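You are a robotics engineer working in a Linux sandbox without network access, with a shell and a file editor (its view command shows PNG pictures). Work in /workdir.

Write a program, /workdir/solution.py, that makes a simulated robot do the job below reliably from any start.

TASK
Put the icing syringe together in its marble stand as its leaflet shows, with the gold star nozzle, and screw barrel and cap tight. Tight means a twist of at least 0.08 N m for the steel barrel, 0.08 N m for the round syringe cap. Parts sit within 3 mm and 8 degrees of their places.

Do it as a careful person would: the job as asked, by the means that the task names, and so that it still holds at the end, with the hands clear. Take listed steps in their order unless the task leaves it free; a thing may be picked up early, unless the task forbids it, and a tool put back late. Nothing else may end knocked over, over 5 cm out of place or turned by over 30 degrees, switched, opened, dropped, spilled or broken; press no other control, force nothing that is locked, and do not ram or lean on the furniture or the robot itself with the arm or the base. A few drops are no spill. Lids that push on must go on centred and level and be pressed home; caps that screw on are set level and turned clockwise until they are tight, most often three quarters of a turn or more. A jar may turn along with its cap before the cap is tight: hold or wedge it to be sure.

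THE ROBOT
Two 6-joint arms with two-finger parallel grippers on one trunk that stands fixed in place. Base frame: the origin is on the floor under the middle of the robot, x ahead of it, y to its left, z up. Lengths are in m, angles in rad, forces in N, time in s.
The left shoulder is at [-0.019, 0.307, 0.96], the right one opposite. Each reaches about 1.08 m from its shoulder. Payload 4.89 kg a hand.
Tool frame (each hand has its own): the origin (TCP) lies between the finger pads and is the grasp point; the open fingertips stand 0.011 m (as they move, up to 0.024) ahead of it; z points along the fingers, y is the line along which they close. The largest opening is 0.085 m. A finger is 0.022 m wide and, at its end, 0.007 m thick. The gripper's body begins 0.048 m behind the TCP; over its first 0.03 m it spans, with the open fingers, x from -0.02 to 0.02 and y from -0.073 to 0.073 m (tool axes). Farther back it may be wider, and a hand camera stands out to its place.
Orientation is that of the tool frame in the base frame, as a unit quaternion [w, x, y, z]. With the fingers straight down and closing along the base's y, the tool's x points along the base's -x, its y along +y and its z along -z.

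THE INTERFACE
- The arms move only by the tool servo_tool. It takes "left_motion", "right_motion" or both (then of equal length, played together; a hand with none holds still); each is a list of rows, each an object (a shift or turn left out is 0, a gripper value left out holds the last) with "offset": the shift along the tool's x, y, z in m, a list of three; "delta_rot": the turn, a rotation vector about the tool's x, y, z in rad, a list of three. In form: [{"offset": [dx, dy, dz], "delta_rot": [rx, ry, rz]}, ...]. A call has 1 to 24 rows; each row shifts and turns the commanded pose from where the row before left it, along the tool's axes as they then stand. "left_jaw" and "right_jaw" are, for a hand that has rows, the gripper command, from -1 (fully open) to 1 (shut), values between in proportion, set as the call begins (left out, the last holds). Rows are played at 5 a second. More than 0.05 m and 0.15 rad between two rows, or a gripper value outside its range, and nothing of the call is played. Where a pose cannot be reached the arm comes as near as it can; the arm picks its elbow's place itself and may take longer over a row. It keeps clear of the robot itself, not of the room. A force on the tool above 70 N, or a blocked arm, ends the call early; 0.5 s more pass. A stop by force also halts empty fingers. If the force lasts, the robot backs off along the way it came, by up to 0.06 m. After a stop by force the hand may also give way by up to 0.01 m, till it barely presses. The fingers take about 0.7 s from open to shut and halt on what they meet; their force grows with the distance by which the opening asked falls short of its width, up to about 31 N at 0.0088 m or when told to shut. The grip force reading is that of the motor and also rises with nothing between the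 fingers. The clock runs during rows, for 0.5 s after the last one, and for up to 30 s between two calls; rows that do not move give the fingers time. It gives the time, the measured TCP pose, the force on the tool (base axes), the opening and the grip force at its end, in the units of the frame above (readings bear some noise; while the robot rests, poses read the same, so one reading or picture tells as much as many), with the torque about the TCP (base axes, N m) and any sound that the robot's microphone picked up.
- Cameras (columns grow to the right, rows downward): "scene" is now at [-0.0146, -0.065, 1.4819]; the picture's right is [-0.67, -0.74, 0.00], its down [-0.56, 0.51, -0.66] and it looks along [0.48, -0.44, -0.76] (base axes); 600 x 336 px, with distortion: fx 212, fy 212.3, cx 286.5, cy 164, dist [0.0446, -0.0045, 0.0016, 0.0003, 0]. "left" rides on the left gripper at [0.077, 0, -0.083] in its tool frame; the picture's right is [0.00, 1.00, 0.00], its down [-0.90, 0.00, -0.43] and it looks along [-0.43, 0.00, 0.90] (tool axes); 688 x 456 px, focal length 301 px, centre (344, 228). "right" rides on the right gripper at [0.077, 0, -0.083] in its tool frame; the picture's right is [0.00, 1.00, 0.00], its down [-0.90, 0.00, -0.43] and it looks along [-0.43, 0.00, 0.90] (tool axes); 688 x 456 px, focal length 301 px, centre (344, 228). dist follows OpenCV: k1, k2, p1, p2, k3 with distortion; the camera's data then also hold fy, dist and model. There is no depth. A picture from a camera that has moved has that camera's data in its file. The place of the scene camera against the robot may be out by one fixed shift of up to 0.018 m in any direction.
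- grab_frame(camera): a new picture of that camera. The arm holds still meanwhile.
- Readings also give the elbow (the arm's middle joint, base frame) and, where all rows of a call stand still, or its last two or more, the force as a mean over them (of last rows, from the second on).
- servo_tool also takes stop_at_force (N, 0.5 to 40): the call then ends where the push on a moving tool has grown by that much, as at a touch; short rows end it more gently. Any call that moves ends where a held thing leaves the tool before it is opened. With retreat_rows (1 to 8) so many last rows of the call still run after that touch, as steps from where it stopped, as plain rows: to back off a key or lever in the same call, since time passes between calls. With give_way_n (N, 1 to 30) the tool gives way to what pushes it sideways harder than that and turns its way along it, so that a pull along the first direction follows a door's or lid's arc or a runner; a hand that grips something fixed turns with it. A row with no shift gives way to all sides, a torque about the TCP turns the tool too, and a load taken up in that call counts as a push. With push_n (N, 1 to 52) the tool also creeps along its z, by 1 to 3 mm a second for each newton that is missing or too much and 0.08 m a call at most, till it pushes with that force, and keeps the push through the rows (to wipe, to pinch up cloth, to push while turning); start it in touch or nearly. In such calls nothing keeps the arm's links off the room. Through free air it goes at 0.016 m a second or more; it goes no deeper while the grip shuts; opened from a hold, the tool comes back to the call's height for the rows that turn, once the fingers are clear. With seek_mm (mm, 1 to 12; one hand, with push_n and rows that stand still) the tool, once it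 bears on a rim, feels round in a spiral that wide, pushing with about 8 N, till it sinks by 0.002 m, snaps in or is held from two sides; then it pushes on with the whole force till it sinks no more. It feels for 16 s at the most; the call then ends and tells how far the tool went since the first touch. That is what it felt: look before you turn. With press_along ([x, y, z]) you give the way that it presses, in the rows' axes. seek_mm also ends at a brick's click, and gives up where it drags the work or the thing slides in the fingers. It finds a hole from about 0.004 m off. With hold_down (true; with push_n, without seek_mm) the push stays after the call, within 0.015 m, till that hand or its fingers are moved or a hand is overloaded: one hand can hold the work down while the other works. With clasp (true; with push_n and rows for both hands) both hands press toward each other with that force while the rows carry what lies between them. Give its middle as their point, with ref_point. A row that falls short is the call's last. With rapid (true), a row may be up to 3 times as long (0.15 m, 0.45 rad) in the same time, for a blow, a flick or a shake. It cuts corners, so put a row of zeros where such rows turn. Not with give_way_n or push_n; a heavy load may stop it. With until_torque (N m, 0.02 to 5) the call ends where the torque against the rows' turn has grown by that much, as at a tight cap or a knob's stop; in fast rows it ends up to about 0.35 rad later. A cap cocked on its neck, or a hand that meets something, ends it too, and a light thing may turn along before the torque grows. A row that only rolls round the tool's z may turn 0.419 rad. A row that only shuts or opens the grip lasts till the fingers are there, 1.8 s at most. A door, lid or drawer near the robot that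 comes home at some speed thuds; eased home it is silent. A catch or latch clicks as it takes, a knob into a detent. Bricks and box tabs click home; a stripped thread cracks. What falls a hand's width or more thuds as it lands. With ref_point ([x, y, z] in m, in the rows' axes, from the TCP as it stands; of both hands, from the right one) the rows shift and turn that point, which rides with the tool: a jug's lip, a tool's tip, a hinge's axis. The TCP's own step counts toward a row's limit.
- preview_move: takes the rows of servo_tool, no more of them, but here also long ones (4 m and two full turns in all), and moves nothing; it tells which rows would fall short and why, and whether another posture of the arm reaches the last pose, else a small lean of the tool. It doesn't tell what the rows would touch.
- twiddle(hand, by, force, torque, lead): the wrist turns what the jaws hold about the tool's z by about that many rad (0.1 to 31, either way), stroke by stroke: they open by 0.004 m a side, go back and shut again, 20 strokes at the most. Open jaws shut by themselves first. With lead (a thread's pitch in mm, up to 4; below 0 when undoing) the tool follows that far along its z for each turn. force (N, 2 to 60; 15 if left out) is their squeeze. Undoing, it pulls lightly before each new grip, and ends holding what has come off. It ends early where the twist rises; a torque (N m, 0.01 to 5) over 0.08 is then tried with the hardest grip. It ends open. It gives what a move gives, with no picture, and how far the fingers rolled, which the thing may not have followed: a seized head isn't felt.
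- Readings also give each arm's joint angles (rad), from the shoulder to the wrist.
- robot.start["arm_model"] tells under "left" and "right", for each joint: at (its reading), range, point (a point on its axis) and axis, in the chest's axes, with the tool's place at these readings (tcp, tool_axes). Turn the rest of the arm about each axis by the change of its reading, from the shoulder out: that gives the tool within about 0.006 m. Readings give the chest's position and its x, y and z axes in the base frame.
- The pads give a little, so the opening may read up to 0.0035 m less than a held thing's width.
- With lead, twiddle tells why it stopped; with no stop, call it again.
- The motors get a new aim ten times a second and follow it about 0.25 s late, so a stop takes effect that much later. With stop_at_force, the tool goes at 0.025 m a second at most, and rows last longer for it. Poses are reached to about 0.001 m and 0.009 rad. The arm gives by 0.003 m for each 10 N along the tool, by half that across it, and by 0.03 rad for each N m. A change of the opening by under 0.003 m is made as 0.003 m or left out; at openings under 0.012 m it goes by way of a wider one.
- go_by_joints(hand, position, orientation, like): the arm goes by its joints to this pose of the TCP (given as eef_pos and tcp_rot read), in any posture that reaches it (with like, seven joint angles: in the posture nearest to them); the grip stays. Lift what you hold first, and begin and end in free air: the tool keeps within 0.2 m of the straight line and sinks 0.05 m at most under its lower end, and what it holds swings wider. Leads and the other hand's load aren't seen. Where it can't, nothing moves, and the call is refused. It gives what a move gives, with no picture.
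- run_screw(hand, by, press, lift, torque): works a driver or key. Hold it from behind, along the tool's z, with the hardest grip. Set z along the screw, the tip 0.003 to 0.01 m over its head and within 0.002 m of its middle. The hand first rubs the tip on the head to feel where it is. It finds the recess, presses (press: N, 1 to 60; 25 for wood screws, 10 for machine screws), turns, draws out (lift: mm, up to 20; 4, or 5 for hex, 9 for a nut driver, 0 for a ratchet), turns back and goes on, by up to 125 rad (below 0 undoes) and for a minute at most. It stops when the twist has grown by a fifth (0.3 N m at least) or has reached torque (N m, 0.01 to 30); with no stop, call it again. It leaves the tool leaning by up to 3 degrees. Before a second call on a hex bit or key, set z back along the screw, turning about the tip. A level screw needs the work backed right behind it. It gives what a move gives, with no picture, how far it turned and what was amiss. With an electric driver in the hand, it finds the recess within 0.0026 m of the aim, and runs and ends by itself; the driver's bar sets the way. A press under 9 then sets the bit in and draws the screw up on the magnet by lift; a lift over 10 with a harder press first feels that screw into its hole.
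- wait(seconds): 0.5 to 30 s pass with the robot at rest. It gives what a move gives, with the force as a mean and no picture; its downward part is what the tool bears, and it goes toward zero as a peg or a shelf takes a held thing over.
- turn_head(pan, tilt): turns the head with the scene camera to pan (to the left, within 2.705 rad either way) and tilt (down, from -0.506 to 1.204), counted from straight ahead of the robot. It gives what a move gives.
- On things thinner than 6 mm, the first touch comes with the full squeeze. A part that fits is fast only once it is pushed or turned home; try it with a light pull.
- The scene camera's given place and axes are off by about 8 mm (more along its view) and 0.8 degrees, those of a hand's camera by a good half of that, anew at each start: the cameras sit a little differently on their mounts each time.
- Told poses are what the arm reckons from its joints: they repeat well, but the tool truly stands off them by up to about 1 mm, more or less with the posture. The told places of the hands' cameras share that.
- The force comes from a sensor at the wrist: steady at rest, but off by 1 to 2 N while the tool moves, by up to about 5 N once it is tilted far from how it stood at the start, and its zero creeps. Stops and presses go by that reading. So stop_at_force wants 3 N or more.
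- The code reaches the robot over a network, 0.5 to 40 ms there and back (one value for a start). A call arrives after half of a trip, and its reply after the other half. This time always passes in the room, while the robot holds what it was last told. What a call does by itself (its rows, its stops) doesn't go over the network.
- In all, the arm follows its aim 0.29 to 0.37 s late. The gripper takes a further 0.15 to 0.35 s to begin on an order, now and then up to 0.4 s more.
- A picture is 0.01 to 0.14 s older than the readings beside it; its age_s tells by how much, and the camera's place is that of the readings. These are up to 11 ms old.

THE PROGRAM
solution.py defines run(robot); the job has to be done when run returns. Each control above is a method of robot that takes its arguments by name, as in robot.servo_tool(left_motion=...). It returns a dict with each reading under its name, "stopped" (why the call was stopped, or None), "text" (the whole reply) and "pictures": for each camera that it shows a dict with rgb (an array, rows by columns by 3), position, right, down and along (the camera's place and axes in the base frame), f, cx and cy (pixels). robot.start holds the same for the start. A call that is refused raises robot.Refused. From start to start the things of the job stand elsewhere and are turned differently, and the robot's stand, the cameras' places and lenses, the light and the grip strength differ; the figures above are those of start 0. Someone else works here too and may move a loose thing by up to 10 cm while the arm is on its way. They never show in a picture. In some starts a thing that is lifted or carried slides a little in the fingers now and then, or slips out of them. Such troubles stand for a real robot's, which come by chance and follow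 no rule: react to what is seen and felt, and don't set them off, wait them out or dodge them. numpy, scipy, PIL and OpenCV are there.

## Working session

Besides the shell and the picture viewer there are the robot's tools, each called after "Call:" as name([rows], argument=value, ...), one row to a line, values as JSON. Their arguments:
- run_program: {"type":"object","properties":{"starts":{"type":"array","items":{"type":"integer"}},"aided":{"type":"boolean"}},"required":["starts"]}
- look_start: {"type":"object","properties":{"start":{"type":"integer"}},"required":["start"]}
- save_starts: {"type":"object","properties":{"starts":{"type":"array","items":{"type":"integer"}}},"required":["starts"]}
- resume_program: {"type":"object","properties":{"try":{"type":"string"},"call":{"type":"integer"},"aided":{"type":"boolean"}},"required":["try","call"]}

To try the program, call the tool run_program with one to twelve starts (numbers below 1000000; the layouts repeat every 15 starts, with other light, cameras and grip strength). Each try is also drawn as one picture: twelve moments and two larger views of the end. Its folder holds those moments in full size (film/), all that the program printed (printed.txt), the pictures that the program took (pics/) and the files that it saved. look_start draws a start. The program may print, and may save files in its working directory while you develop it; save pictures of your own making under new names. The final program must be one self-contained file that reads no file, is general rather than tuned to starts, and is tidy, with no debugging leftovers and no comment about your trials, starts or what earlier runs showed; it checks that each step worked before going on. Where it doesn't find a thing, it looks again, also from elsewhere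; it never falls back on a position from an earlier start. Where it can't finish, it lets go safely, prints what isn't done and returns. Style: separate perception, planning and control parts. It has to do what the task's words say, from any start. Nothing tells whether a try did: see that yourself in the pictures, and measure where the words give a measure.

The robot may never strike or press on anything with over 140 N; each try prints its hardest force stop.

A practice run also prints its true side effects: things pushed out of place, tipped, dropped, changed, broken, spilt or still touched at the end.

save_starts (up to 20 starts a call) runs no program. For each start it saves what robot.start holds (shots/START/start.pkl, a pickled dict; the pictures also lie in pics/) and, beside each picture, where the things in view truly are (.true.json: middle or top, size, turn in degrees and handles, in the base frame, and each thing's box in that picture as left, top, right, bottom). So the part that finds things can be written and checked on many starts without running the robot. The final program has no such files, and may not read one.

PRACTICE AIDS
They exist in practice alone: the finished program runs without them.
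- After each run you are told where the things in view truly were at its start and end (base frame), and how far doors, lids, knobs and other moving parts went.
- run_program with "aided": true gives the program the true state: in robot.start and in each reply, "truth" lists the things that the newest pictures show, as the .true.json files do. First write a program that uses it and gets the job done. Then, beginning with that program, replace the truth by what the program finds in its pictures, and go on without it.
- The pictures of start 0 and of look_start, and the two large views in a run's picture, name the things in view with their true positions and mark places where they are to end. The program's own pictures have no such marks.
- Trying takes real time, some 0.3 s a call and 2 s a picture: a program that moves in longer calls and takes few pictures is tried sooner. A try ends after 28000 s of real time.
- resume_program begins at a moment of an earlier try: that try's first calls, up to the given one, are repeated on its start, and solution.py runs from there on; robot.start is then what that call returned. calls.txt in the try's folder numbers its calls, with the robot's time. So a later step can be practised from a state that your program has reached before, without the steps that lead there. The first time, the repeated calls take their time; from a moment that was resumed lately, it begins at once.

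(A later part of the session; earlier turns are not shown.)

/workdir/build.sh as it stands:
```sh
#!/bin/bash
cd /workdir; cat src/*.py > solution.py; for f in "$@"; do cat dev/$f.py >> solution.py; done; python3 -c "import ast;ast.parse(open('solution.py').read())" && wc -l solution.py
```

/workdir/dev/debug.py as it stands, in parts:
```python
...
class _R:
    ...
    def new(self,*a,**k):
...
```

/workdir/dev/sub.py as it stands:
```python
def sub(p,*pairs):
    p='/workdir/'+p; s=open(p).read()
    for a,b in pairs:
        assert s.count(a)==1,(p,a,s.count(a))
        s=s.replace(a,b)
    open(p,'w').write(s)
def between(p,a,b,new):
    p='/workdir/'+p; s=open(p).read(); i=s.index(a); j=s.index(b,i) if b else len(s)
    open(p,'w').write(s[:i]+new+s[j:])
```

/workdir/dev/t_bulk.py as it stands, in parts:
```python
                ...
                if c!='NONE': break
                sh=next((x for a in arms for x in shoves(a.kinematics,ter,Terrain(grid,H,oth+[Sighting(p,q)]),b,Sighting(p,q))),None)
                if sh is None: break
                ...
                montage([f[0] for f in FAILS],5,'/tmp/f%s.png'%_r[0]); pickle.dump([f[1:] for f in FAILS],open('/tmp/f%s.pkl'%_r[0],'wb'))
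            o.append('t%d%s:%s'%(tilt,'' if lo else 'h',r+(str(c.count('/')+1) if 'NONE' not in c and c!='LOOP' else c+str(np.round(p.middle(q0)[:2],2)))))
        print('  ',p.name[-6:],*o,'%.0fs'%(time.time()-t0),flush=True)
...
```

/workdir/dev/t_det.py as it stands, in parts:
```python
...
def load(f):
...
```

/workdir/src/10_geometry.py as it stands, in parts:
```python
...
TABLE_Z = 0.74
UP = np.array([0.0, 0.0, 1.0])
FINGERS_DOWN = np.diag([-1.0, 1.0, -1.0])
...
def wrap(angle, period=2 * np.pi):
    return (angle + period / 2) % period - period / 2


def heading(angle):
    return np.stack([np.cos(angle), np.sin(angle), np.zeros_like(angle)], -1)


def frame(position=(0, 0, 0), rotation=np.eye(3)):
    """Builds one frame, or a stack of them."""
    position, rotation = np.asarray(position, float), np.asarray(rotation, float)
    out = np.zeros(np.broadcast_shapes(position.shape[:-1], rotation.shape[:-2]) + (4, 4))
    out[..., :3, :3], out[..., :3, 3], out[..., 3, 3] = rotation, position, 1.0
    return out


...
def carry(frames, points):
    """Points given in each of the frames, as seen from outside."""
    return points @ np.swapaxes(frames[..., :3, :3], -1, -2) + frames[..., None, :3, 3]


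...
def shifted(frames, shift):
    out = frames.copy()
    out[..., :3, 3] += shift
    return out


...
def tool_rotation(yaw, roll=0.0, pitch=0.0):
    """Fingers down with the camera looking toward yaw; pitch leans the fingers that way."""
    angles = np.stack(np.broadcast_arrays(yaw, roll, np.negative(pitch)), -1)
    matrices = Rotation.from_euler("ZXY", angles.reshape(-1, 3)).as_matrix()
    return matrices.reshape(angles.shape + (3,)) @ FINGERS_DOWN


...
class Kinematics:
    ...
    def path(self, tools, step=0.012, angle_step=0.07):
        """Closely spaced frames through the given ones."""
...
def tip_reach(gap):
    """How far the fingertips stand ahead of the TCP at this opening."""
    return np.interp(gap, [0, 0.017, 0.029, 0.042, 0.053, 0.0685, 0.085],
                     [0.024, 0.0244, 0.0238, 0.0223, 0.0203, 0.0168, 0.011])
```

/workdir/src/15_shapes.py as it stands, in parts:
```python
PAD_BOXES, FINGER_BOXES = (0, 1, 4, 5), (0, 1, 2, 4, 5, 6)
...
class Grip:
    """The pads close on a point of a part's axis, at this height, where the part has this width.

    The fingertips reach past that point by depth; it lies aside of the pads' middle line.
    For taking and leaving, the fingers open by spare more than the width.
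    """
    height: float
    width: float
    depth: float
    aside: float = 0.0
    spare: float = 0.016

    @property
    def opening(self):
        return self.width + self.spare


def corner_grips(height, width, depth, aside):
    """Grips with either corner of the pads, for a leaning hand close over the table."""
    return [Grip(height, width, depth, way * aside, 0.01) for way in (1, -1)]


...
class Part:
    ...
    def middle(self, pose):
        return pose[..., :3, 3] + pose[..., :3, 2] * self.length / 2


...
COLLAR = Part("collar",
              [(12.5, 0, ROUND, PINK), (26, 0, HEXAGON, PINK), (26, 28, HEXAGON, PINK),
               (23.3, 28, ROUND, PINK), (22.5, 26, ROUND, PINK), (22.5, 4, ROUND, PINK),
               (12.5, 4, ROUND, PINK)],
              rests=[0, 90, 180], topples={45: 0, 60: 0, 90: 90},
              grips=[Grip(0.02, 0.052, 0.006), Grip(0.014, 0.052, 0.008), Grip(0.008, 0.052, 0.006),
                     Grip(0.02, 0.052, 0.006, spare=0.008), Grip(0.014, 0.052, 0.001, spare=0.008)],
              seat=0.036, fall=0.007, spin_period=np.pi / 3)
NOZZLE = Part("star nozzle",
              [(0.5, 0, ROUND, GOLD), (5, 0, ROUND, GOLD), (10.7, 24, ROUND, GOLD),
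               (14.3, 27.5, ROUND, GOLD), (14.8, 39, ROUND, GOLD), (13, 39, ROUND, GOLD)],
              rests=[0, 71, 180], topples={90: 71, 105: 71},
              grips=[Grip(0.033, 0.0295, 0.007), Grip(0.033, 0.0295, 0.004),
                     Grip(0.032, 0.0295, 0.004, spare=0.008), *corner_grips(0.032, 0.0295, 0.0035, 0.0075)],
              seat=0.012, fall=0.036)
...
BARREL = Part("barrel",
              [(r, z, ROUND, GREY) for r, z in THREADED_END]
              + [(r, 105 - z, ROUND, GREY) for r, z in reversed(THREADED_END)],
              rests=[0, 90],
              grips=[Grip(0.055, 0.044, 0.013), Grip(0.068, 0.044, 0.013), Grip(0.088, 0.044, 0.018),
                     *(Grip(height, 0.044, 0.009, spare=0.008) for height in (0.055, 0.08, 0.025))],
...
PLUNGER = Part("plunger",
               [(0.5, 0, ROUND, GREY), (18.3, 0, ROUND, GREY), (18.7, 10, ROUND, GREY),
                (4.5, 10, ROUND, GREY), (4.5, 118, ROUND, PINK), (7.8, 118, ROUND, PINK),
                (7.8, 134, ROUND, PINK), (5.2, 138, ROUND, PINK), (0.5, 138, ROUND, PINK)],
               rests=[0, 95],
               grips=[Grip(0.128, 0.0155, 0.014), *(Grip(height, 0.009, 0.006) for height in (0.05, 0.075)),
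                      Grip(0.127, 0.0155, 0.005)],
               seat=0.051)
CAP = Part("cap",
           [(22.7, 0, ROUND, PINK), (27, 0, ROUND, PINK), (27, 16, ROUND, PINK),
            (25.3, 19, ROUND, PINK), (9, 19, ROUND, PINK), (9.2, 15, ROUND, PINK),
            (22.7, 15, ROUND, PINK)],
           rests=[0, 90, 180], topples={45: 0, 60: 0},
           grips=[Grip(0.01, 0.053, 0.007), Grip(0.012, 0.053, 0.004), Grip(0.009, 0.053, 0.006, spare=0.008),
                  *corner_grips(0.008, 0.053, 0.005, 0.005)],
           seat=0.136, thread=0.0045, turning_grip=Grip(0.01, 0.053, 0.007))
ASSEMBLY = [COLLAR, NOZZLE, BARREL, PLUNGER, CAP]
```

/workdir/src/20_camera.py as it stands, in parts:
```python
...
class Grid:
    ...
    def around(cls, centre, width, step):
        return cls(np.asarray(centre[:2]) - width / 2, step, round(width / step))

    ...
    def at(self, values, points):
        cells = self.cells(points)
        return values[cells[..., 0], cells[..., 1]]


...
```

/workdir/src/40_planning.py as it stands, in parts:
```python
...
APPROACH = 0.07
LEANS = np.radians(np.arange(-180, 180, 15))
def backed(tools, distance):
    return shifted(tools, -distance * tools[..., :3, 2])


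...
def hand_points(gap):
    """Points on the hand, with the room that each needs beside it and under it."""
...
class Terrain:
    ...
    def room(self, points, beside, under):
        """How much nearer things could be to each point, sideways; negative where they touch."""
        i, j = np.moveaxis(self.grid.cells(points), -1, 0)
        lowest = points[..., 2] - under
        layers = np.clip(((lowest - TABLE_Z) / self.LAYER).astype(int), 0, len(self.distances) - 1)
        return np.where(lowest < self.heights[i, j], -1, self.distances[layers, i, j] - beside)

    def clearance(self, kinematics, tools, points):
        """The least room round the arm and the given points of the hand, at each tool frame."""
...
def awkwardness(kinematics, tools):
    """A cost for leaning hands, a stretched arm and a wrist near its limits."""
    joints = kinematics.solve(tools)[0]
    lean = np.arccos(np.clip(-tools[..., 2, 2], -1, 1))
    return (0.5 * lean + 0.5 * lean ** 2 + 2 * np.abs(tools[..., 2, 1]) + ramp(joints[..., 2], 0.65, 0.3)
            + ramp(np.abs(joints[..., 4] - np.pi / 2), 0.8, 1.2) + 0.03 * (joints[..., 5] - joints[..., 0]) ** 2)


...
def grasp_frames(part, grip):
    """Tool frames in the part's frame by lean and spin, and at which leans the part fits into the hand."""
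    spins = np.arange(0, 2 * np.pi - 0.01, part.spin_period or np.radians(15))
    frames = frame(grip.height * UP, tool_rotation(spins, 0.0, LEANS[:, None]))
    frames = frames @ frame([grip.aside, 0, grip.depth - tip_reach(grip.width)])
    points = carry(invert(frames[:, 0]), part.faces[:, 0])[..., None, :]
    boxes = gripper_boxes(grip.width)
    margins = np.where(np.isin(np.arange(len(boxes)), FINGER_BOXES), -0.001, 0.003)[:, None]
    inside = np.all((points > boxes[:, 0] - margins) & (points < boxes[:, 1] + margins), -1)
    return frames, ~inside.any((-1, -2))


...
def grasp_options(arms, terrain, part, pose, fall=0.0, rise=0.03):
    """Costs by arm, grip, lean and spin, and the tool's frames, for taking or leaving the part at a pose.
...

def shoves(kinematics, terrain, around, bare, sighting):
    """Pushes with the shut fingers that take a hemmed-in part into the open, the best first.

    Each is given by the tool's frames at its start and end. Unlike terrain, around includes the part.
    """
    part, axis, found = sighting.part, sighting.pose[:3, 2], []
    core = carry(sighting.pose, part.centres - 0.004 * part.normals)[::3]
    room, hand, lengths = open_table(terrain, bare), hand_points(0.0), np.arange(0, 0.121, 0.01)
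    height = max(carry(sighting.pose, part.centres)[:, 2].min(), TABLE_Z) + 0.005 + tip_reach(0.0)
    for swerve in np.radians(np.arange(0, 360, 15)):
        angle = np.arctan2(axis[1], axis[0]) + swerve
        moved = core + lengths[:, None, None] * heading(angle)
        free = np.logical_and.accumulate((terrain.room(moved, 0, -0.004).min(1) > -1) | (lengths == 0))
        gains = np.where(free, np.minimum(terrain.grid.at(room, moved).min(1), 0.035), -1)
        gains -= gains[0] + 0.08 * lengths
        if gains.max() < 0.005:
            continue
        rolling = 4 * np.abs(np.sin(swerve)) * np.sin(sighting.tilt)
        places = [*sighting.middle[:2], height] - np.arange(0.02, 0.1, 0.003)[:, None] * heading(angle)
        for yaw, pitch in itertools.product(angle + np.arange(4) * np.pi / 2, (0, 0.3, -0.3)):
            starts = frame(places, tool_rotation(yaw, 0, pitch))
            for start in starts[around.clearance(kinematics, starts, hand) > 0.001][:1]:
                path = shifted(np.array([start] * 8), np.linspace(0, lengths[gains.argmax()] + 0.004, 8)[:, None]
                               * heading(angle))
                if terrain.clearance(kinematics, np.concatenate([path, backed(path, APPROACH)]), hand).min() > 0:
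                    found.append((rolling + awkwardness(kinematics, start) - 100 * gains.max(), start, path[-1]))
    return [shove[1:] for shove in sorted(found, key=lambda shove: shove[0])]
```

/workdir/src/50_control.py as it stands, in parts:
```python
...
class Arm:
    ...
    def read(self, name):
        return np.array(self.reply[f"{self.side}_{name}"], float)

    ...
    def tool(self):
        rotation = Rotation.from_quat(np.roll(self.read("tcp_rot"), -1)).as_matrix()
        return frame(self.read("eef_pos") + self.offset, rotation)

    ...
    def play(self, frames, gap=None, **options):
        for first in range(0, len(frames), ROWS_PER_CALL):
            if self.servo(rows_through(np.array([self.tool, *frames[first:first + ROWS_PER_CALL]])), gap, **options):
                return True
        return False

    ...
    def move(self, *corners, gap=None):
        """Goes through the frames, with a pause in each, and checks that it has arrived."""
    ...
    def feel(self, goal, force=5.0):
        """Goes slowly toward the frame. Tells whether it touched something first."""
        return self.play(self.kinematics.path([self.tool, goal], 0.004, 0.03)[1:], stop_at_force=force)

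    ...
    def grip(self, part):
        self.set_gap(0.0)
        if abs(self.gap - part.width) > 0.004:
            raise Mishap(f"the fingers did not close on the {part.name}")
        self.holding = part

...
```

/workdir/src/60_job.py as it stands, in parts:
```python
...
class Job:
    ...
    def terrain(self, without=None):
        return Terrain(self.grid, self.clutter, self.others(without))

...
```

View /tmp/f2.png

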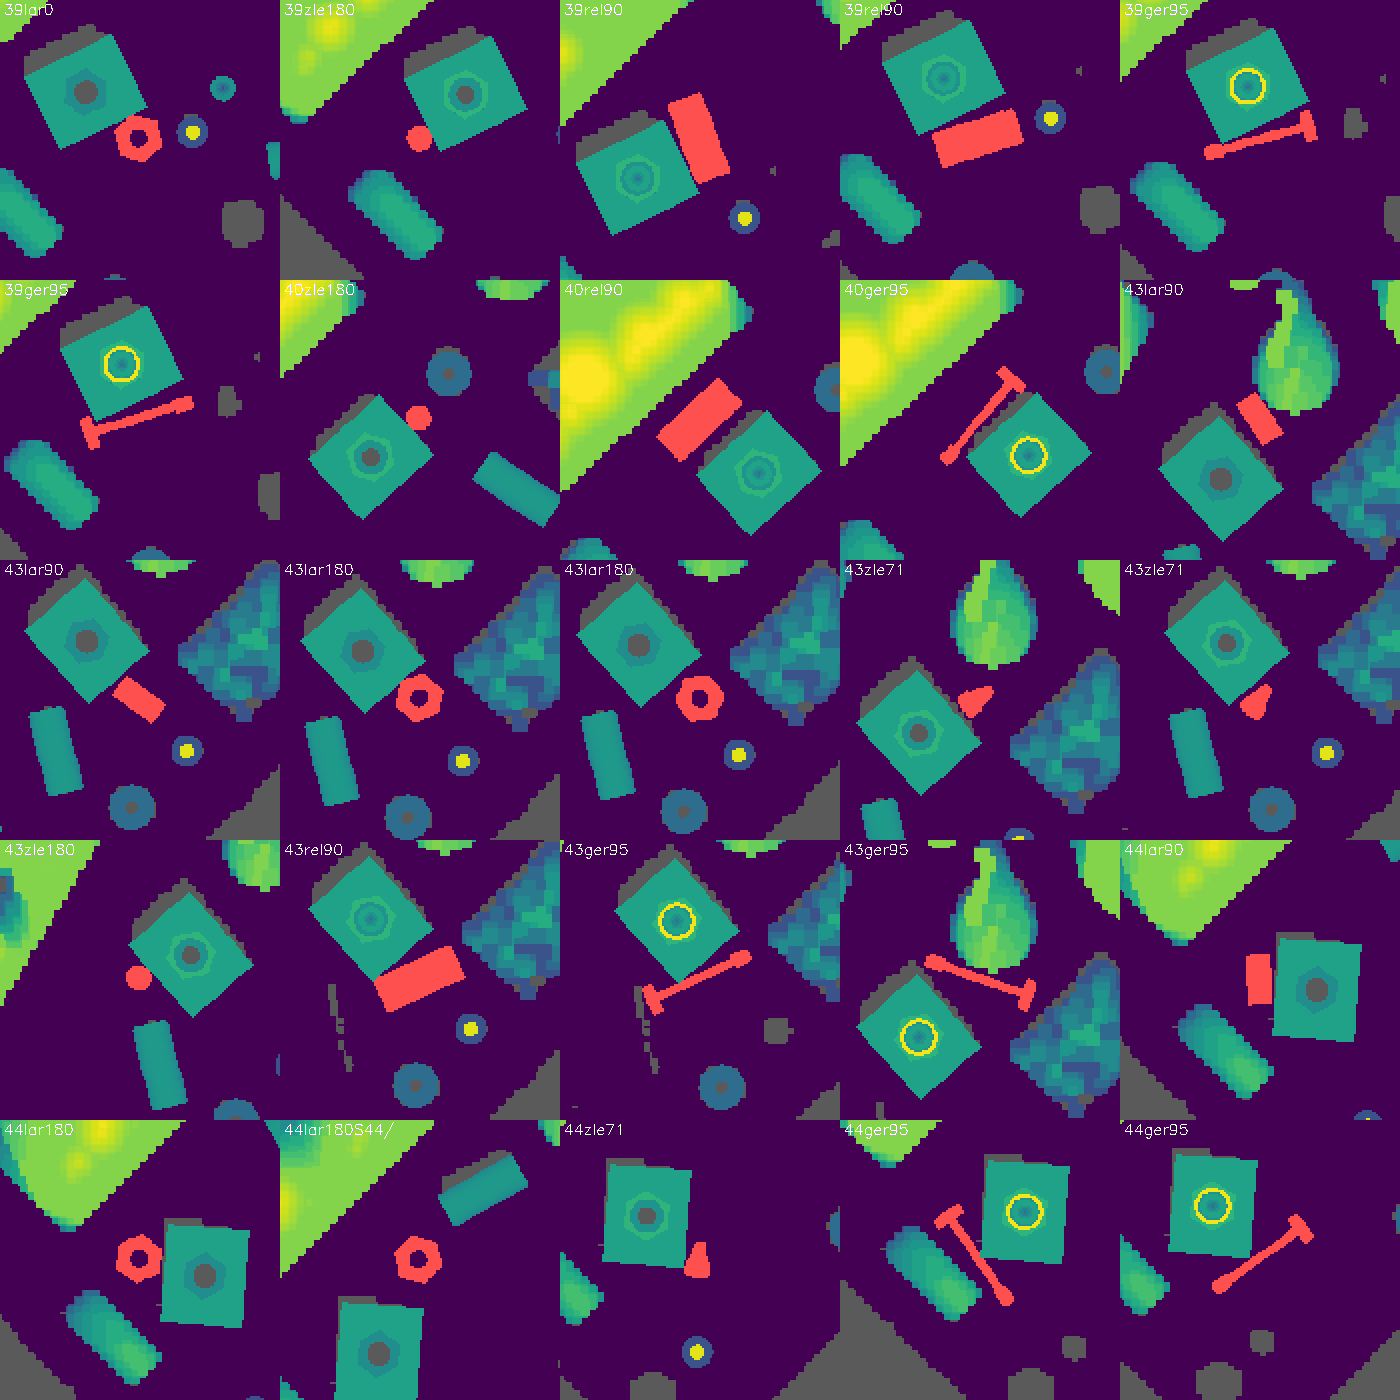

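```bash
cd /workdir && cat > dev/x_drag.py <<'E'

def run(robot):
    arm=Arm(robot,'right'); N={'six-sided collar':COLLAR,'star nozzle':NOZZLE,'steel barrel':BARREL,'plunger':PLUNGER,'round syringe cap':CAP}; T={}
    def truth(p):
        g=robot.grab_frame(camera='right')
        for t in g['truth']:
            if t['name'] in N: T[N[t['name']]]=t
        return np.array(T[p]['centre']),T[p]['tilt'],T[p]['yaw']
    def over(xy,z,yaw=0.): return frame([*xy[:2],z+tip_reach(0)],tool_rotation(yaw))
    def go(xy,z,yaw=0.):
        arm.move(frame([*arm.tool[:2,3],.98],arm.tool[:3,:3]),frame([*xy[:2],.98],tool_rotation(yaw)),over(xy,z,yaw),gap=0.)
    def drag(p,off,d,yaw=0.,force=4.,n=None):
        c,t,y=truth(p); go(c[:2]+off,.80,yaw); arm.feel(over(c[:2]+off,.742,yaw),3.); z=arm.tool[2,3]-tip_reach(0)
        n=n or int(np.linalg.norm(d)/.004); arm.play(arm.kinematics.path([arm.tool,shifted(arm.tool,[*d,0])],.004)[1:],push_n=force)
        f=arm.read('wrist_force'); z2=arm.tool[2,3]-tip_reach(0); arm.move(shifted(arm.tool,.08*UP),gap=.085); robot.wait(seconds=2); c2,t2,y2=truth(p)
        print(p.name,'tilt',t,'>',t2,'asked',np.round(np.array(d)*1000),'moved',np.round((c2-c)*1000),'yaw',y,y2,'z %.3f %.3f'%(z,z2),f)
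    arm.move(frame([.62,-.15,1.1],FINGERS_DOWN)); truth(COLLAR)
    drag(COLLAR,[0,0.022],[0,.05],np.pi/2)
    drag(CAP,[0,0.017],[-.03,0.03])
    a=np.radians(truth(BARREL)[2]); ax,sd=heading(a)[:2],heading(a+np.pi/2)[:2]
    drag(BARREL,0*ax,-.04*ax,wrap(a,np.pi)); drag(BARREL,.008*sd,-.04*sd,wrap(a+np.pi/2,np.pi))
    for p,h,d in((NOZZLE,.77,.035),(PLUNGER,.865,.05)):
        c=truth(p)[0]; go(c[:2]+[.035,0],h); arm.feel(over(c[:2]+[.035-.012-d,0],h)); arm.move(shifted(arm.tool,.08*UP),gap=.085); robot.wait(seconds=3); print('toppled',truth(p))
        drag(p,[0,0],[0,-.03],np.pi/2); drag(p,[0,0],[.03,0])
E
./build.sh x_drag; grep -A12 "start 40" /dev/null; python3 -c "
import pickle;d=pickle.load(open('/workdir/runs/016_start43/views.pkl','rb'));print([(t['name'],t['centre']) for t in d['views'][9]['truth']][:7])"
```

```text
1775 solution.py
[('marble syringe stand', [0.863, -0.164, 0.765]), ('six-sided collar', [0.518, -0.04, 0.754]), ('star nozzle', [0.627, -0.041, 0.759]), ('plunger', [0.725, -0.288, 0.809]), ('steel barrel', [0.725, -0.125, 0.762]), ('round syringe cap', [0.655, -0.219, 0.749])]
```

Call:
run_program(starts=[43], aided=true)

```text
start 43: the program crashed; ended at 7 s after 4 calls; force stops 0; side effects: none; picture: runs/017_start43/film.png
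truly, at the start (base frame, m): marble syringe stand middle [0.863, -0.164, 0.765], turned 41.0 degrees; six-sided collar middle [0.518, -0.04, 0.754], turned 89.0 degrees; star nozzle middle [0.627, -0.041, 0.759], turned -17.0 degrees; plunger middle [0.725, -0.288, 0.809], turned 74.0 degrees; steel barrel middle [0.725, -0.125, 0.762], turned -167.0 degrees; round syringe cap middle [0.655, -0.219, 0.749], turned 152.0 degrees; plain nozzle middle [0.633, 0.124, 0.767], turned -45.0 degrees; nozzle block middle [0.612, 0.103, 0.758], turned -45.0 degrees; hulled strawberry middle [0.803, -0.357, 0.761], turned -45.0 degrees; hulled strawberry middle [0.842, -0.396, 0.761], turned 25.0 degrees; hulled strawberry middle [0.88, -0.434, 0.761], turned 95.0 degrees; hulled strawberry middle [0.846, -0.315, 0.761], turned 165.0 degrees; strawberry plate middle [0.863, -0.374, 0.744], turned -45.0 degrees; hulled strawberry middle [0.884, -0.353, 0.761], turned -125.0 degrees; hulled strawberry middle [0.922, -0.391, 0.761], turned -55.0 degrees; icing syringe leaflet middle [0.931, 0.107, 0.873], turned -31.0 degrees
truly, at the end (base frame, m): marble syringe stand middle [0.863, -0.164, 0.765], turned 41.0 degrees; six-sided collar middle [0.518, -0.04, 0.754], turned 89.0 degrees; star nozzle middle [0.627, -0.041, 0.759], turned -17.0 degrees; plunger middle [0.725, -0.288, 0.809], turned 74.0 degrees; steel barrel middle [0.725, -0.125, 0.762], turned -167.0 degrees; round syringe cap middle [0.655, -0.219, 0.749], turned 152.0 degrees; nozzle block middle [0.612, 0.103, 0.758], turned -45.0 degrees; plain nozzle middle [0.633, 0.124, 0.767], turned -45.0 degrees; icing syringe leaflet middle [0.931, 0.107, 0.873], turned -31.0 degrees
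Traceback (most recent call last):
  File "solution.py", line 1769, in run
    drag(COLLAR,[0,0.022],[0,.05],np.pi/2)
    ~~~~^^^^^^^^^^^^^^^^^^^^^^^^^^^^^^^^^^
  File "solution.py", line 1764, in drag
    c,t,y=truth(p); go(c[:2]+off,.80,yaw); arm.feel(over(c[:2]+off,.742,yaw),3.); z=arm.tool[2,3]-tip_reach(0)
                    ~~^^^^^^^^^^^^^^^^^^^
  File "solution.py", line 1762, in go
    arm.move(frame([*arm.tool[:2,3],.98],arm.tool[:3,:3]),frame([*xy[:2],.98],tool_rotation(yaw)),over(xy,z,yaw),gap=0.)
    ~~~~~~~~^^^^^^^^^^^^^^^^^^^^^^^^^^^^^^^^^^^^^^^^^^^^^^^^^^^^^^^^^^^^^^^^^^^^^^^^^^^^^^^^^^^^^^^^^^^^^^^^^^^^^^^^^^^^
  File "solution.py", line 1213, in move
    raise Mishap("the hand did not arrive")
<run_path>.Mishap: the hand did not arrive
```

```bash
cd /workdir && sed -i 's|    arm.move(frame(\[.62,-.15,1.1\],FINGERS_DOWN)); truth(COLLAR)|    Arm(robot,"left").move(frame([.36,.62,1.12],tool_rotation(.5))); arm.move(frame([.62,-.15,1.1],FINGERS_DOWN)); truth(COLLAR)|; s|drag(COLLAR,\[0,0.022\],\[0,.05\],np.pi/2)|drag(COLLAR,[0.022,0.],[0,.05])|' dev/x_drag.py && ./build.sh x_drag
```

```text
1775 solution.py
```

Call:
run_program(starts=[43], aided=true)

```text
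start 43: the program crashed; ended at 119 s after 60 calls; force stops 1, the hardest at 87 N; side effects: none; picture: runs/018_start43/film.png
truly, at the start (base frame, m): marble syringe stand middle [0.863, -0.164, 0.765], turned 41.0 degrees; six-sided collar middle [0.518, -0.04, 0.754], turned 89.0 degrees; star nozzle middle [0.627, -0.041, 0.759], turned -17.0 degrees; plunger middle [0.725, -0.288, 0.809], turned 74.0 degrees; steel barrel middle [0.725, -0.125, 0.762], turned -167.0 degrees; round syringe cap middle [0.655, -0.219, 0.749], turned 152.0 degrees; plain nozzle middle [0.633, 0.124, 0.767], turned -45.0 degrees; nozzle block middle [0.612, 0.103, 0.758], turned -45.0 degrees; hulled strawberry middle [0.803, -0.357, 0.761], turned -45.0 degrees; hulled strawberry middle [0.842, -0.396, 0.761], turned 25.0 degrees; hulled strawberry middle [0.88, -0.434, 0.761], turned 95.0 degrees; hulled strawberry middle [0.846, -0.315, 0.761], turned 165.0 degrees; strawberry plate middle [0.863, -0.374, 0.744], turned -45.0 degrees; hulled strawberry middle [0.884, -0.353, 0.761], turned -125.0 degrees; hulled strawberry middle [0.922, -0.391, 0.761], turned -55.0 degrees; icing syringe leaflet middle [0.931, 0.107, 0.873], turned -31.0 degrees
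truly, at the end (base frame, m): marble syringe stand middle [0.863, -0.164, 0.765], turned 41.0 degrees; six-sided collar middle [0.518, 0.004, 0.754], turned 89.0 degrees; star nozzle middle [0.612, -0.049, 0.751], turned -74.0 degrees; plunger middle [0.729, -0.289, 0.81], turned 74.0 degrees; steel barrel middle [0.726, -0.121, 0.762], turned 103.0 degrees; round syringe cap middle [0.628, -0.192, 0.749], turned 152.0 degrees; hulled strawberry middle [0.803, -0.357, 0.761], turned -45.0 degrees; hulled strawberry middle [0.846, -0.315, 0.761], turned 165.0 degrees; hulled strawberry middle [0.842, -0.396, 0.761], turned 25.0 degrees; hulled strawberry middle [0.884, -0.353, 0.761], turned -125.0 degrees; strawberry plate middle [0.863, -0.374, 0.744], turned -45.0 degrees; hulled strawberry middle [0.88, -0.434, 0.761], turned 95.0 degrees; hulled strawberry middle [0.922, -0.391, 0.761], turned -55.0 degrees; small red velvet cake middle [0.994, -0.258, 0.787], turned -45.0 degrees; nozzle block middle [0.612, 0.103, 0.758], turned -45.0 degrees; large red velvet cake middle [1.11, -0.473, 0.79], turned -45.0 degrees
collar tilt 0 > 0 asked [ 0. 50.] moved [ 0. 44.  0.] yaw 89.0 89.0 z 0.768 0.768 [-1.1 -0.6  3.3]
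cap tilt 0 > 0 asked [-30.  30.] moved [-27.  27.   0.] yaw 152.0 152.0 z 0.759 0.759 [ 0.7 -0.4  3.5]
barrel tilt 90 > 90 asked [39.  9.] moved [ 2. -2.  0.] yaw -167.0 -77.0 z 0.784 0.784 [-2.4  0.2  3.6]
barrel tilt 90 > 90 asked [-9. 39.] moved [-1.  6.  0.] yaw -77.0 103.0 z 0.783 0.783 [0.3 0.7 3.3]
toppled (array([ 0.613, -0.039,  0.751]), 71, -37.0)
star nozzle tilt 71 > 71 asked [  0. -30.] moved [ -1. -10.   0.] yaw -37.0 -74.0 z 0.768 0.766 [-0.7  0.7  0.4]
star nozzle tilt 71 > 71 asked [30.  0.] moved [0. 0. 0.] yaw -74.0 -74.0 z 0.770 0.763 [-1.5  0.9  0.6]
toppled (array([ 0.725, -0.288,  0.809]), 0, 74.0)
Traceback (most recent call last):
  File "solution.py", line 1775, in run
    drag(p,[0,0],[0,-.03],np.pi/2); drag(p,[0,0],[.03,0])
    ~~~~^^^^^^^^^^^^^^^^^^^^^^^^^^
  File "solution.py", line 1764, in drag
    c,t,y=truth(p); go(c[:2]+off,.80,yaw); arm.feel(over(c[:2]+off,.742,yaw),3.); z=arm.tool[2,3]-tip_reach(0)
                    ~~^^^^^^^^^^^^^^^^^^^
  File "solution.py", line 1762, in go
    arm.move(frame([*arm.tool[:2,3],.98],arm.tool[:3,:3]),frame([*xy[:2],.98],tool_rotation(yaw)),over(xy,z,yaw),gap=0.)
    ~~~~~~~~^^^^^^^^^^^^^^^^^^^^^^^^^^^^^^^^^^^^^^^^^^^^^^^^^^^^^^^^^^^^^^^^^^^^^^^^^^^^^^^^^^^^^^^^^^^^^^^^^^^^^^^^^^^^
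  File "solution.py", line 1210, in move
    self.play(frames, gap)
    ~~~~~~~~~^^^^^^^^^^^^^
  File "solution.py", line 1189, in play
    if self.servo(rows_through(np.array([self.tool, *frames[first:first + ROWS_PER_CALL]])), gap, **options):
       ~~~~~~~~~~^^^^^^^^^^^^^^^^^^^^^^^^^^^^^^^^^^^^^^^^^^^^^^^^^^^^^^^^^^^^^^^^^^^^^^^^^^^^^^^^^^^^^^^^^^^
  File "solution.py", line 1184, in servo
    raise Mishap(f"a move was stopped: {stop}")
<run_path>.Mishap: a move was stopped: stopped in row 21 (right hand): the force on the tool passed its limit at 87 N (the readings are from after the stop); the commanded pose is now the measured one
```

```bash
cd /workdir && python3 - <<'E'
exec(open('/workdir/dev/sub.py').read())
S='src/15_shapes.py'; P='src/40_planning.py'
sub(S,('''    For taking and leaving, the fingers open by spare more than the width.
''','''    For taking and leaving, the fingers open by spare more than the width. They close across the
    axis, turned about it by spin from the part's flats, or else along it (endwise).
'''),('''    spare: float = 0.016

''','''    spare: float = 0.016
    spin: float = 0.0
    endwise: bool = False

'''),
('''Grip(0.02, 0.052, 0.006, spare=0.008), Grip(0.014, 0.052, 0.001, spare=0.008)],''',
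'''Grip(0.014, 0.052, 0.001, spare=0.008), Grip(0.014, 0.028, -0.006, spare=0.01, endwise=True),
                     Grip(0.014, 0.059, 0.006, spare=0.01, spin=np.pi / 6)],'''),
('''*corner_grips(0.032, 0.0295, 0.0035, 0.0075)],''','''*corner_grips(0.032, 0.0295, 0.0035, 0.0075),
                     Grip(0.0195, 0.039, 0.002, spare=0.01, endwise=True), Grip(0.014, 0.019, 0.003, spare=0.012)],'''),
('''                      Grip(0.127, 0.0155, 0.005)],''','''                      Grip(0.127, 0.0155, 0.005, spare=0.01), Grip(0.005, 0.01, -0.007, spare=0.01, endwise=True)],'''),
('''*corner_grips(0.008, 0.053, 0.005, 0.005)],''','''*corner_grips(0.008, 0.053, 0.005, 0.005), Grip(0.0095, 0.019, -0.006, spare=0.01, endwise=True)],'''))
sub(P,('''    spins = np.arange(0, 2 * np.pi - 0.01, part.spin_period or np.radians(15))
    frames = frame(grip.height * UP, tool_rotation(spins, 0.0, LEANS[:, None]))
''','''    spins = grip.spin + np.arange(0, 2 * np.pi - 0.01, part.spin_period or np.radians(15))
    roll = np.pi / 2 if grip.endwise else 0.0
    frames = frame(grip.height * UP, tool_rotation(spins, roll, LEANS[:, None]))
'''),
('''    margins = np.where(np.isin(np.arange(len(boxes)), FINGER_BOXES), -0.001, 0.003)[:, None]
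''','''    margins = np.where(np.isin(np.arange(len(boxes)), FINGER_BOXES), -0.002, 0.003)[:, None]
'''))
between(P,'def shoves(',None,'''def shoves(arm, terrain, around, bare, sighting):
    """Pushes with the shut fingers after which a hemmed-in part can be gripped, the best first.

    Each is given by the tool's frames at its start and end. Unlike terrain, around includes the part.
    """
    part, pose, found = sighting.part, sighting.pose, []
    grasp_cost = lambda shift: grasp_options([arm], terrain, part, shifted(pose, shift))[0].min()
    core, lengths = carry(pose, part.centres - 0.004 * part.normals)[::3], np.arange(0.02, 0.121, 0.02)
    inland = ndimage.binary_erosion(ndimage.binary_fill_holes(bare | (terrain.heights > TABLE_Z)), iterations=6)
    hand, present = hand_points(0.0), min(grasp_cost(0.0), 10.0)
    for swerve in np.radians(np.arange(0, 360, 15)):
        angle = np.arctan2(pose[1, 2], pose[0, 2]) + swerve
        way = heading(angle)
        moved = core + np.arange(0.005, lengths[-1] + 0.001, 0.005)[:, None, None] * way
        free = np.logical_and.accumulate((terrain.room(moved, 0, -0.004).min(1) > -1)
                                         & terrain.grid.at(inland, moved).all(1))[3::4]
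        cost, length = min(((grasp_cost(length * way) + 5 * length, length) for length in lengths[free]),
                           default=(np.inf, 0))
        if cost > present - 0.3:
            continue
        cost += 2 * np.abs(np.sin(swerve)) * np.sin(sighting.tilt)  # It rolls or swings round if pushed across.
        for drop, yaw, pitch in itertools.product((0.6, 0.3), angle + np.arange(4) * np.pi / 2, (0, 0.35, -0.35)):
            tips = [*sighting.middle[:2], core[:, 2].max() - drop * np.ptp(core[:, 2])]
            starts = backed(frame(tips - np.arange(0.02, 0.1, 0.003)[:, None] * way, tool_rotation(yaw, 0, pitch)),
                            tip_reach(0.0))
            for start in starts[around.clearance(arm.kinematics, starts, hand) > 0.001][:1]:
                path = shifted(np.array([start] * 8), np.linspace(0, length + 0.004, 8)[:, None] * way)
                if terrain.clearance(arm.kinematics, np.concatenate([path, backed(path, APPROACH)]), hand).min() > 0:
                    found.append((cost + awkwardness(arm.kinematics, start) - drop, start, path[-1]))
    return [shove[1:] for shove in sorted(found, key=lambda shove: shove[0])]
''')
sub('dev/t_bulk.py',("shoves(a.kinematics,","shoves(a,"),("str(c.count('/')+1) if","str(c.count('/')+1)+c[c.index('g'):][:2] if"))
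E
python3 - <<'E'
import sys; sys.argv=['x','-']
exec(open('/workdir/dev/t_rest.py').read())
for p in ASSEMBLY:
    for g in p.grips:
        f,fit=grasp_frames(p,g)
        if g.endwise or g.width==.019 or g.spin: print(p.name,g.height,g.endwise,np.degrees(LEANS[fit]).round().astype(int).tolist(),f[3,0,:3,1].round(2))
E
```

```text
collar 0.014 True [-180, -165, -150, -135, -120, -105, -90, -75, -60, -45, -30, -15, 0, 15, 30, 45, 60, 75, 90, 105, 120, 135, 150, 165] [0. 0. 1.]
collar 0.014 False [-180, -165, -150, -135, -120, -105, -90, -75, -60, -45, -30, -15, 0, 15, 30, 45, 60, 75, 90, 105, 120, 135, 150, 165] [-0.5   0.87  0.  ]
star nozzle 0.0195 True [-180, -165, -150, -135, -120, -105, -90, -75, -60, -45, -30, -15, 0, 15, 30, 45, 60, 75, 90, 105, 120, 135, 150, 165] [0. 0. 1.]
star nozzle 0.014 False [-180, -165, -150, -135, -120, -105, -90, -75, 75, 90, 105, 120, 135, 150, 165] [0. 1. 0.]
plunger 0.005 True [-180, -165, -150, -135, -120, -105, -90, -75, -60, -45, -30, -15, 0, 15, 30, 45, 60, 75, 90, 105, 120, 135, 150, 165] [0. 0. 1.]
cap 0.0095 True [-180, -165, -150, -135, -120, -105, -90, -75, -60, -45, -30, -15, 0, 15, 30, 45, 60, 75, 90, 105, 120, 135, 150, 165] [0. 0. 1.]
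```

```bash
cd /workdir && python3 - <<'E'
exec(open('/workdir/dev/sub.py').read())
S='src/15_shapes.py'; P='src/40_planning.py'
sub(S,('''Grip(0.0195, 0.039, 0.002, spare=0.01, endwise=True), ''',''))
sub(P,('''    roll = np.pi / 2 if grip.endwise else 0.0
    frames = frame(grip.height * UP, tool_rotation(spins, roll, LEANS[:, None]))
''','''    rolls = grip.endwise * np.copysign(np.pi / 2, LEANS)
    frames = frame(grip.height * UP, tool_rotation(spins, rolls[:, None], LEANS[:, None]))
'''),('''    return frames, ~inside.any((-1, -2))
''','''    repeated = grip.endwise & (np.abs(LEANS + 0.1) > spins[1] - spins[0])  # Endwise, a lean is only a spin.
    return frames, ~inside.any((-1, -2)) & ~repeated
'''))
E
export OMP_NUM_THREADS=1; (python3 dev/t_bulk.py 1 016_start34 016_start37 016_start42 016_start38 > /tmp/o1 2>&1 &  python3 dev/t_bulk.py 2 016_start39 016_start40 016_start43 016_start44 > /tmp/o2 2>&1; wait); cat /tmp/o1 /tmp/o2 | sed 's/\[[^]]*\]//g'; python3 -c "
from PIL import Image
a=Image.open('/tmp/f1.png');b=Image.open('/tmp/f2.png');c=Image.new('RGB',(a.width,a.height+b.height));c.paste(a,(0,0));c.paste(b,(0,a.height));c.save('/tmp/m.png')"
```

```text
016_start34
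   collar t0h:1g0 t90h:2g3 t90:2g0 t180h:3g3 t180:3g2 14s
   nozzle t0h:1g0 t71h:S63/1g0 t71:2g3 t180h:NONE t180:2g3 11s
   barrel t0h:1g2 t90h:1g0 t90:1g2 0s
   lunger t0h:1g0 t95h:2g4 t95:2g4 1s
   cap t0h:1g1 t90h:2g5 t90:1g0 t180h:2g3 t180:2g3 12s
016_start37
   collar t0h:1g0 t90h:2g0 t90:2g0 t180h:3g2 t180:S23/NONE 23s
   nozzle t0h:1g3 t71h:2g3 t71:1g2 t180h:2g5 t180:2g3 9s
   barrel t0h:1g2 t90h:S124/1g0 t90:S63/1g1 2s
   lunger t0h:1g0 t95h:2g4 t95:NONE 3s
   cap t0h:1g1 t90h:2g5 t90:2g5 t180h:2g3 t180:NONE 15s
016_start42
   collar t0h:1g3 t90h:2g4 t90:2g4 t180h:3g3 t180:3g3 11s
   nozzle t0h:1g0 t71h:NONE t71:S124/1g0 t180h:3g4 t180:3g1 15s
   barrel t0h:1g2 t90h:2g0 t90:1g3 1s
   lunger t0h:1g0 t95h:1g3 t95:2g4 0s
   cap t0h:1g1 t90h:S104/1g0 t90:1g0 t180h:2g3 t180:2g3 10s
016_start38
   collar t0h:1g0 t90h:2g4 t90:2g0 t180h:S44/NONE t180:3g2 25s
   nozzle t0h:1g0 t71h:NONE t71:S104/1g0 t180h:2g5 t180:2g5 10s
   barrel t0h:1g2 t90h:2g0 t90:2g5 2s
   lunger t0h:1g0 t95h:2g4 t95:1g3 0s
   cap t0h:1g1 t90h:2g3 t90:1g0 t180h:3g0 t180:3g0 20s
016_start39
   collar t0h:NONE t90h:2g0 t90:2g2 t180h:3g2 t180:3g2 14s
   nozzle t0h:1g0 t71h:1g0 t71:1g0 t180h:2g5 t180:2g3 6s
   barrel t0h:1g2 t90h:NONE t90:NONE 5s
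   lunger t0h:1g0 t95h:2g4 t95:2g4 1s
   cap t0h:1g1 t90h:2g5 t90:1g3 t180h:2g3 t180:2g3 11s
016_start40
   collar t0h:1g0 t90h:2g3 t90:2g3 t180h:3g2 t180:3g2 11s
   nozzle t0h:1g0 t71h:2g3 t71:1g0 t180h:2g5 t180:2g5 9s
   barrel t0h:1g2 t90h:S124/1g0 t90:S83/2g0 2s
   lunger t0h:1g0 t95h:1g3 t95:2g4 0s
   cap t0h:1g1 t90h:1g1 t90:2g0 t180h:2g3 t180:2g3 12s
016_start43
   collar t0h:1g0 t90h:2g5 t90:2g4 t180h:S24/NONE t180:S24/NONE 28s
   nozzle t0h:1g0 t71h:S43/1g0 t71:NONE t180h:2g5 t180:2g5 9s
   barrel t0h:1g2 t90h:S124/1g4 t90:1g0 1s
   lunger t0h:1g0 t95h:2g4 t95:2g4 1s
   cap t0h:1g1 t90h:2g5 t90:2g0 t180h:2g3 t180:2g3 18s
016_start44
   collar t0h:1g0 t90h:2g0 t90:2g5 t180h:S63/NONE t180:3g5 18s
   nozzle t0h:1g1 t71h:S64/2g0 t71:S63/1g0 t180h:2g3 t180:2g5 15s
   barrel t0h:1g2 t90h:2g5 t90:S84/2g0 3s
   lunger t0h:1g0 t95h:2g4 t95:2g4 1s
   cap t0h:1g1 t90h:2g0 t90:2g3 t180h:3g4 t180:2g3 22s
```

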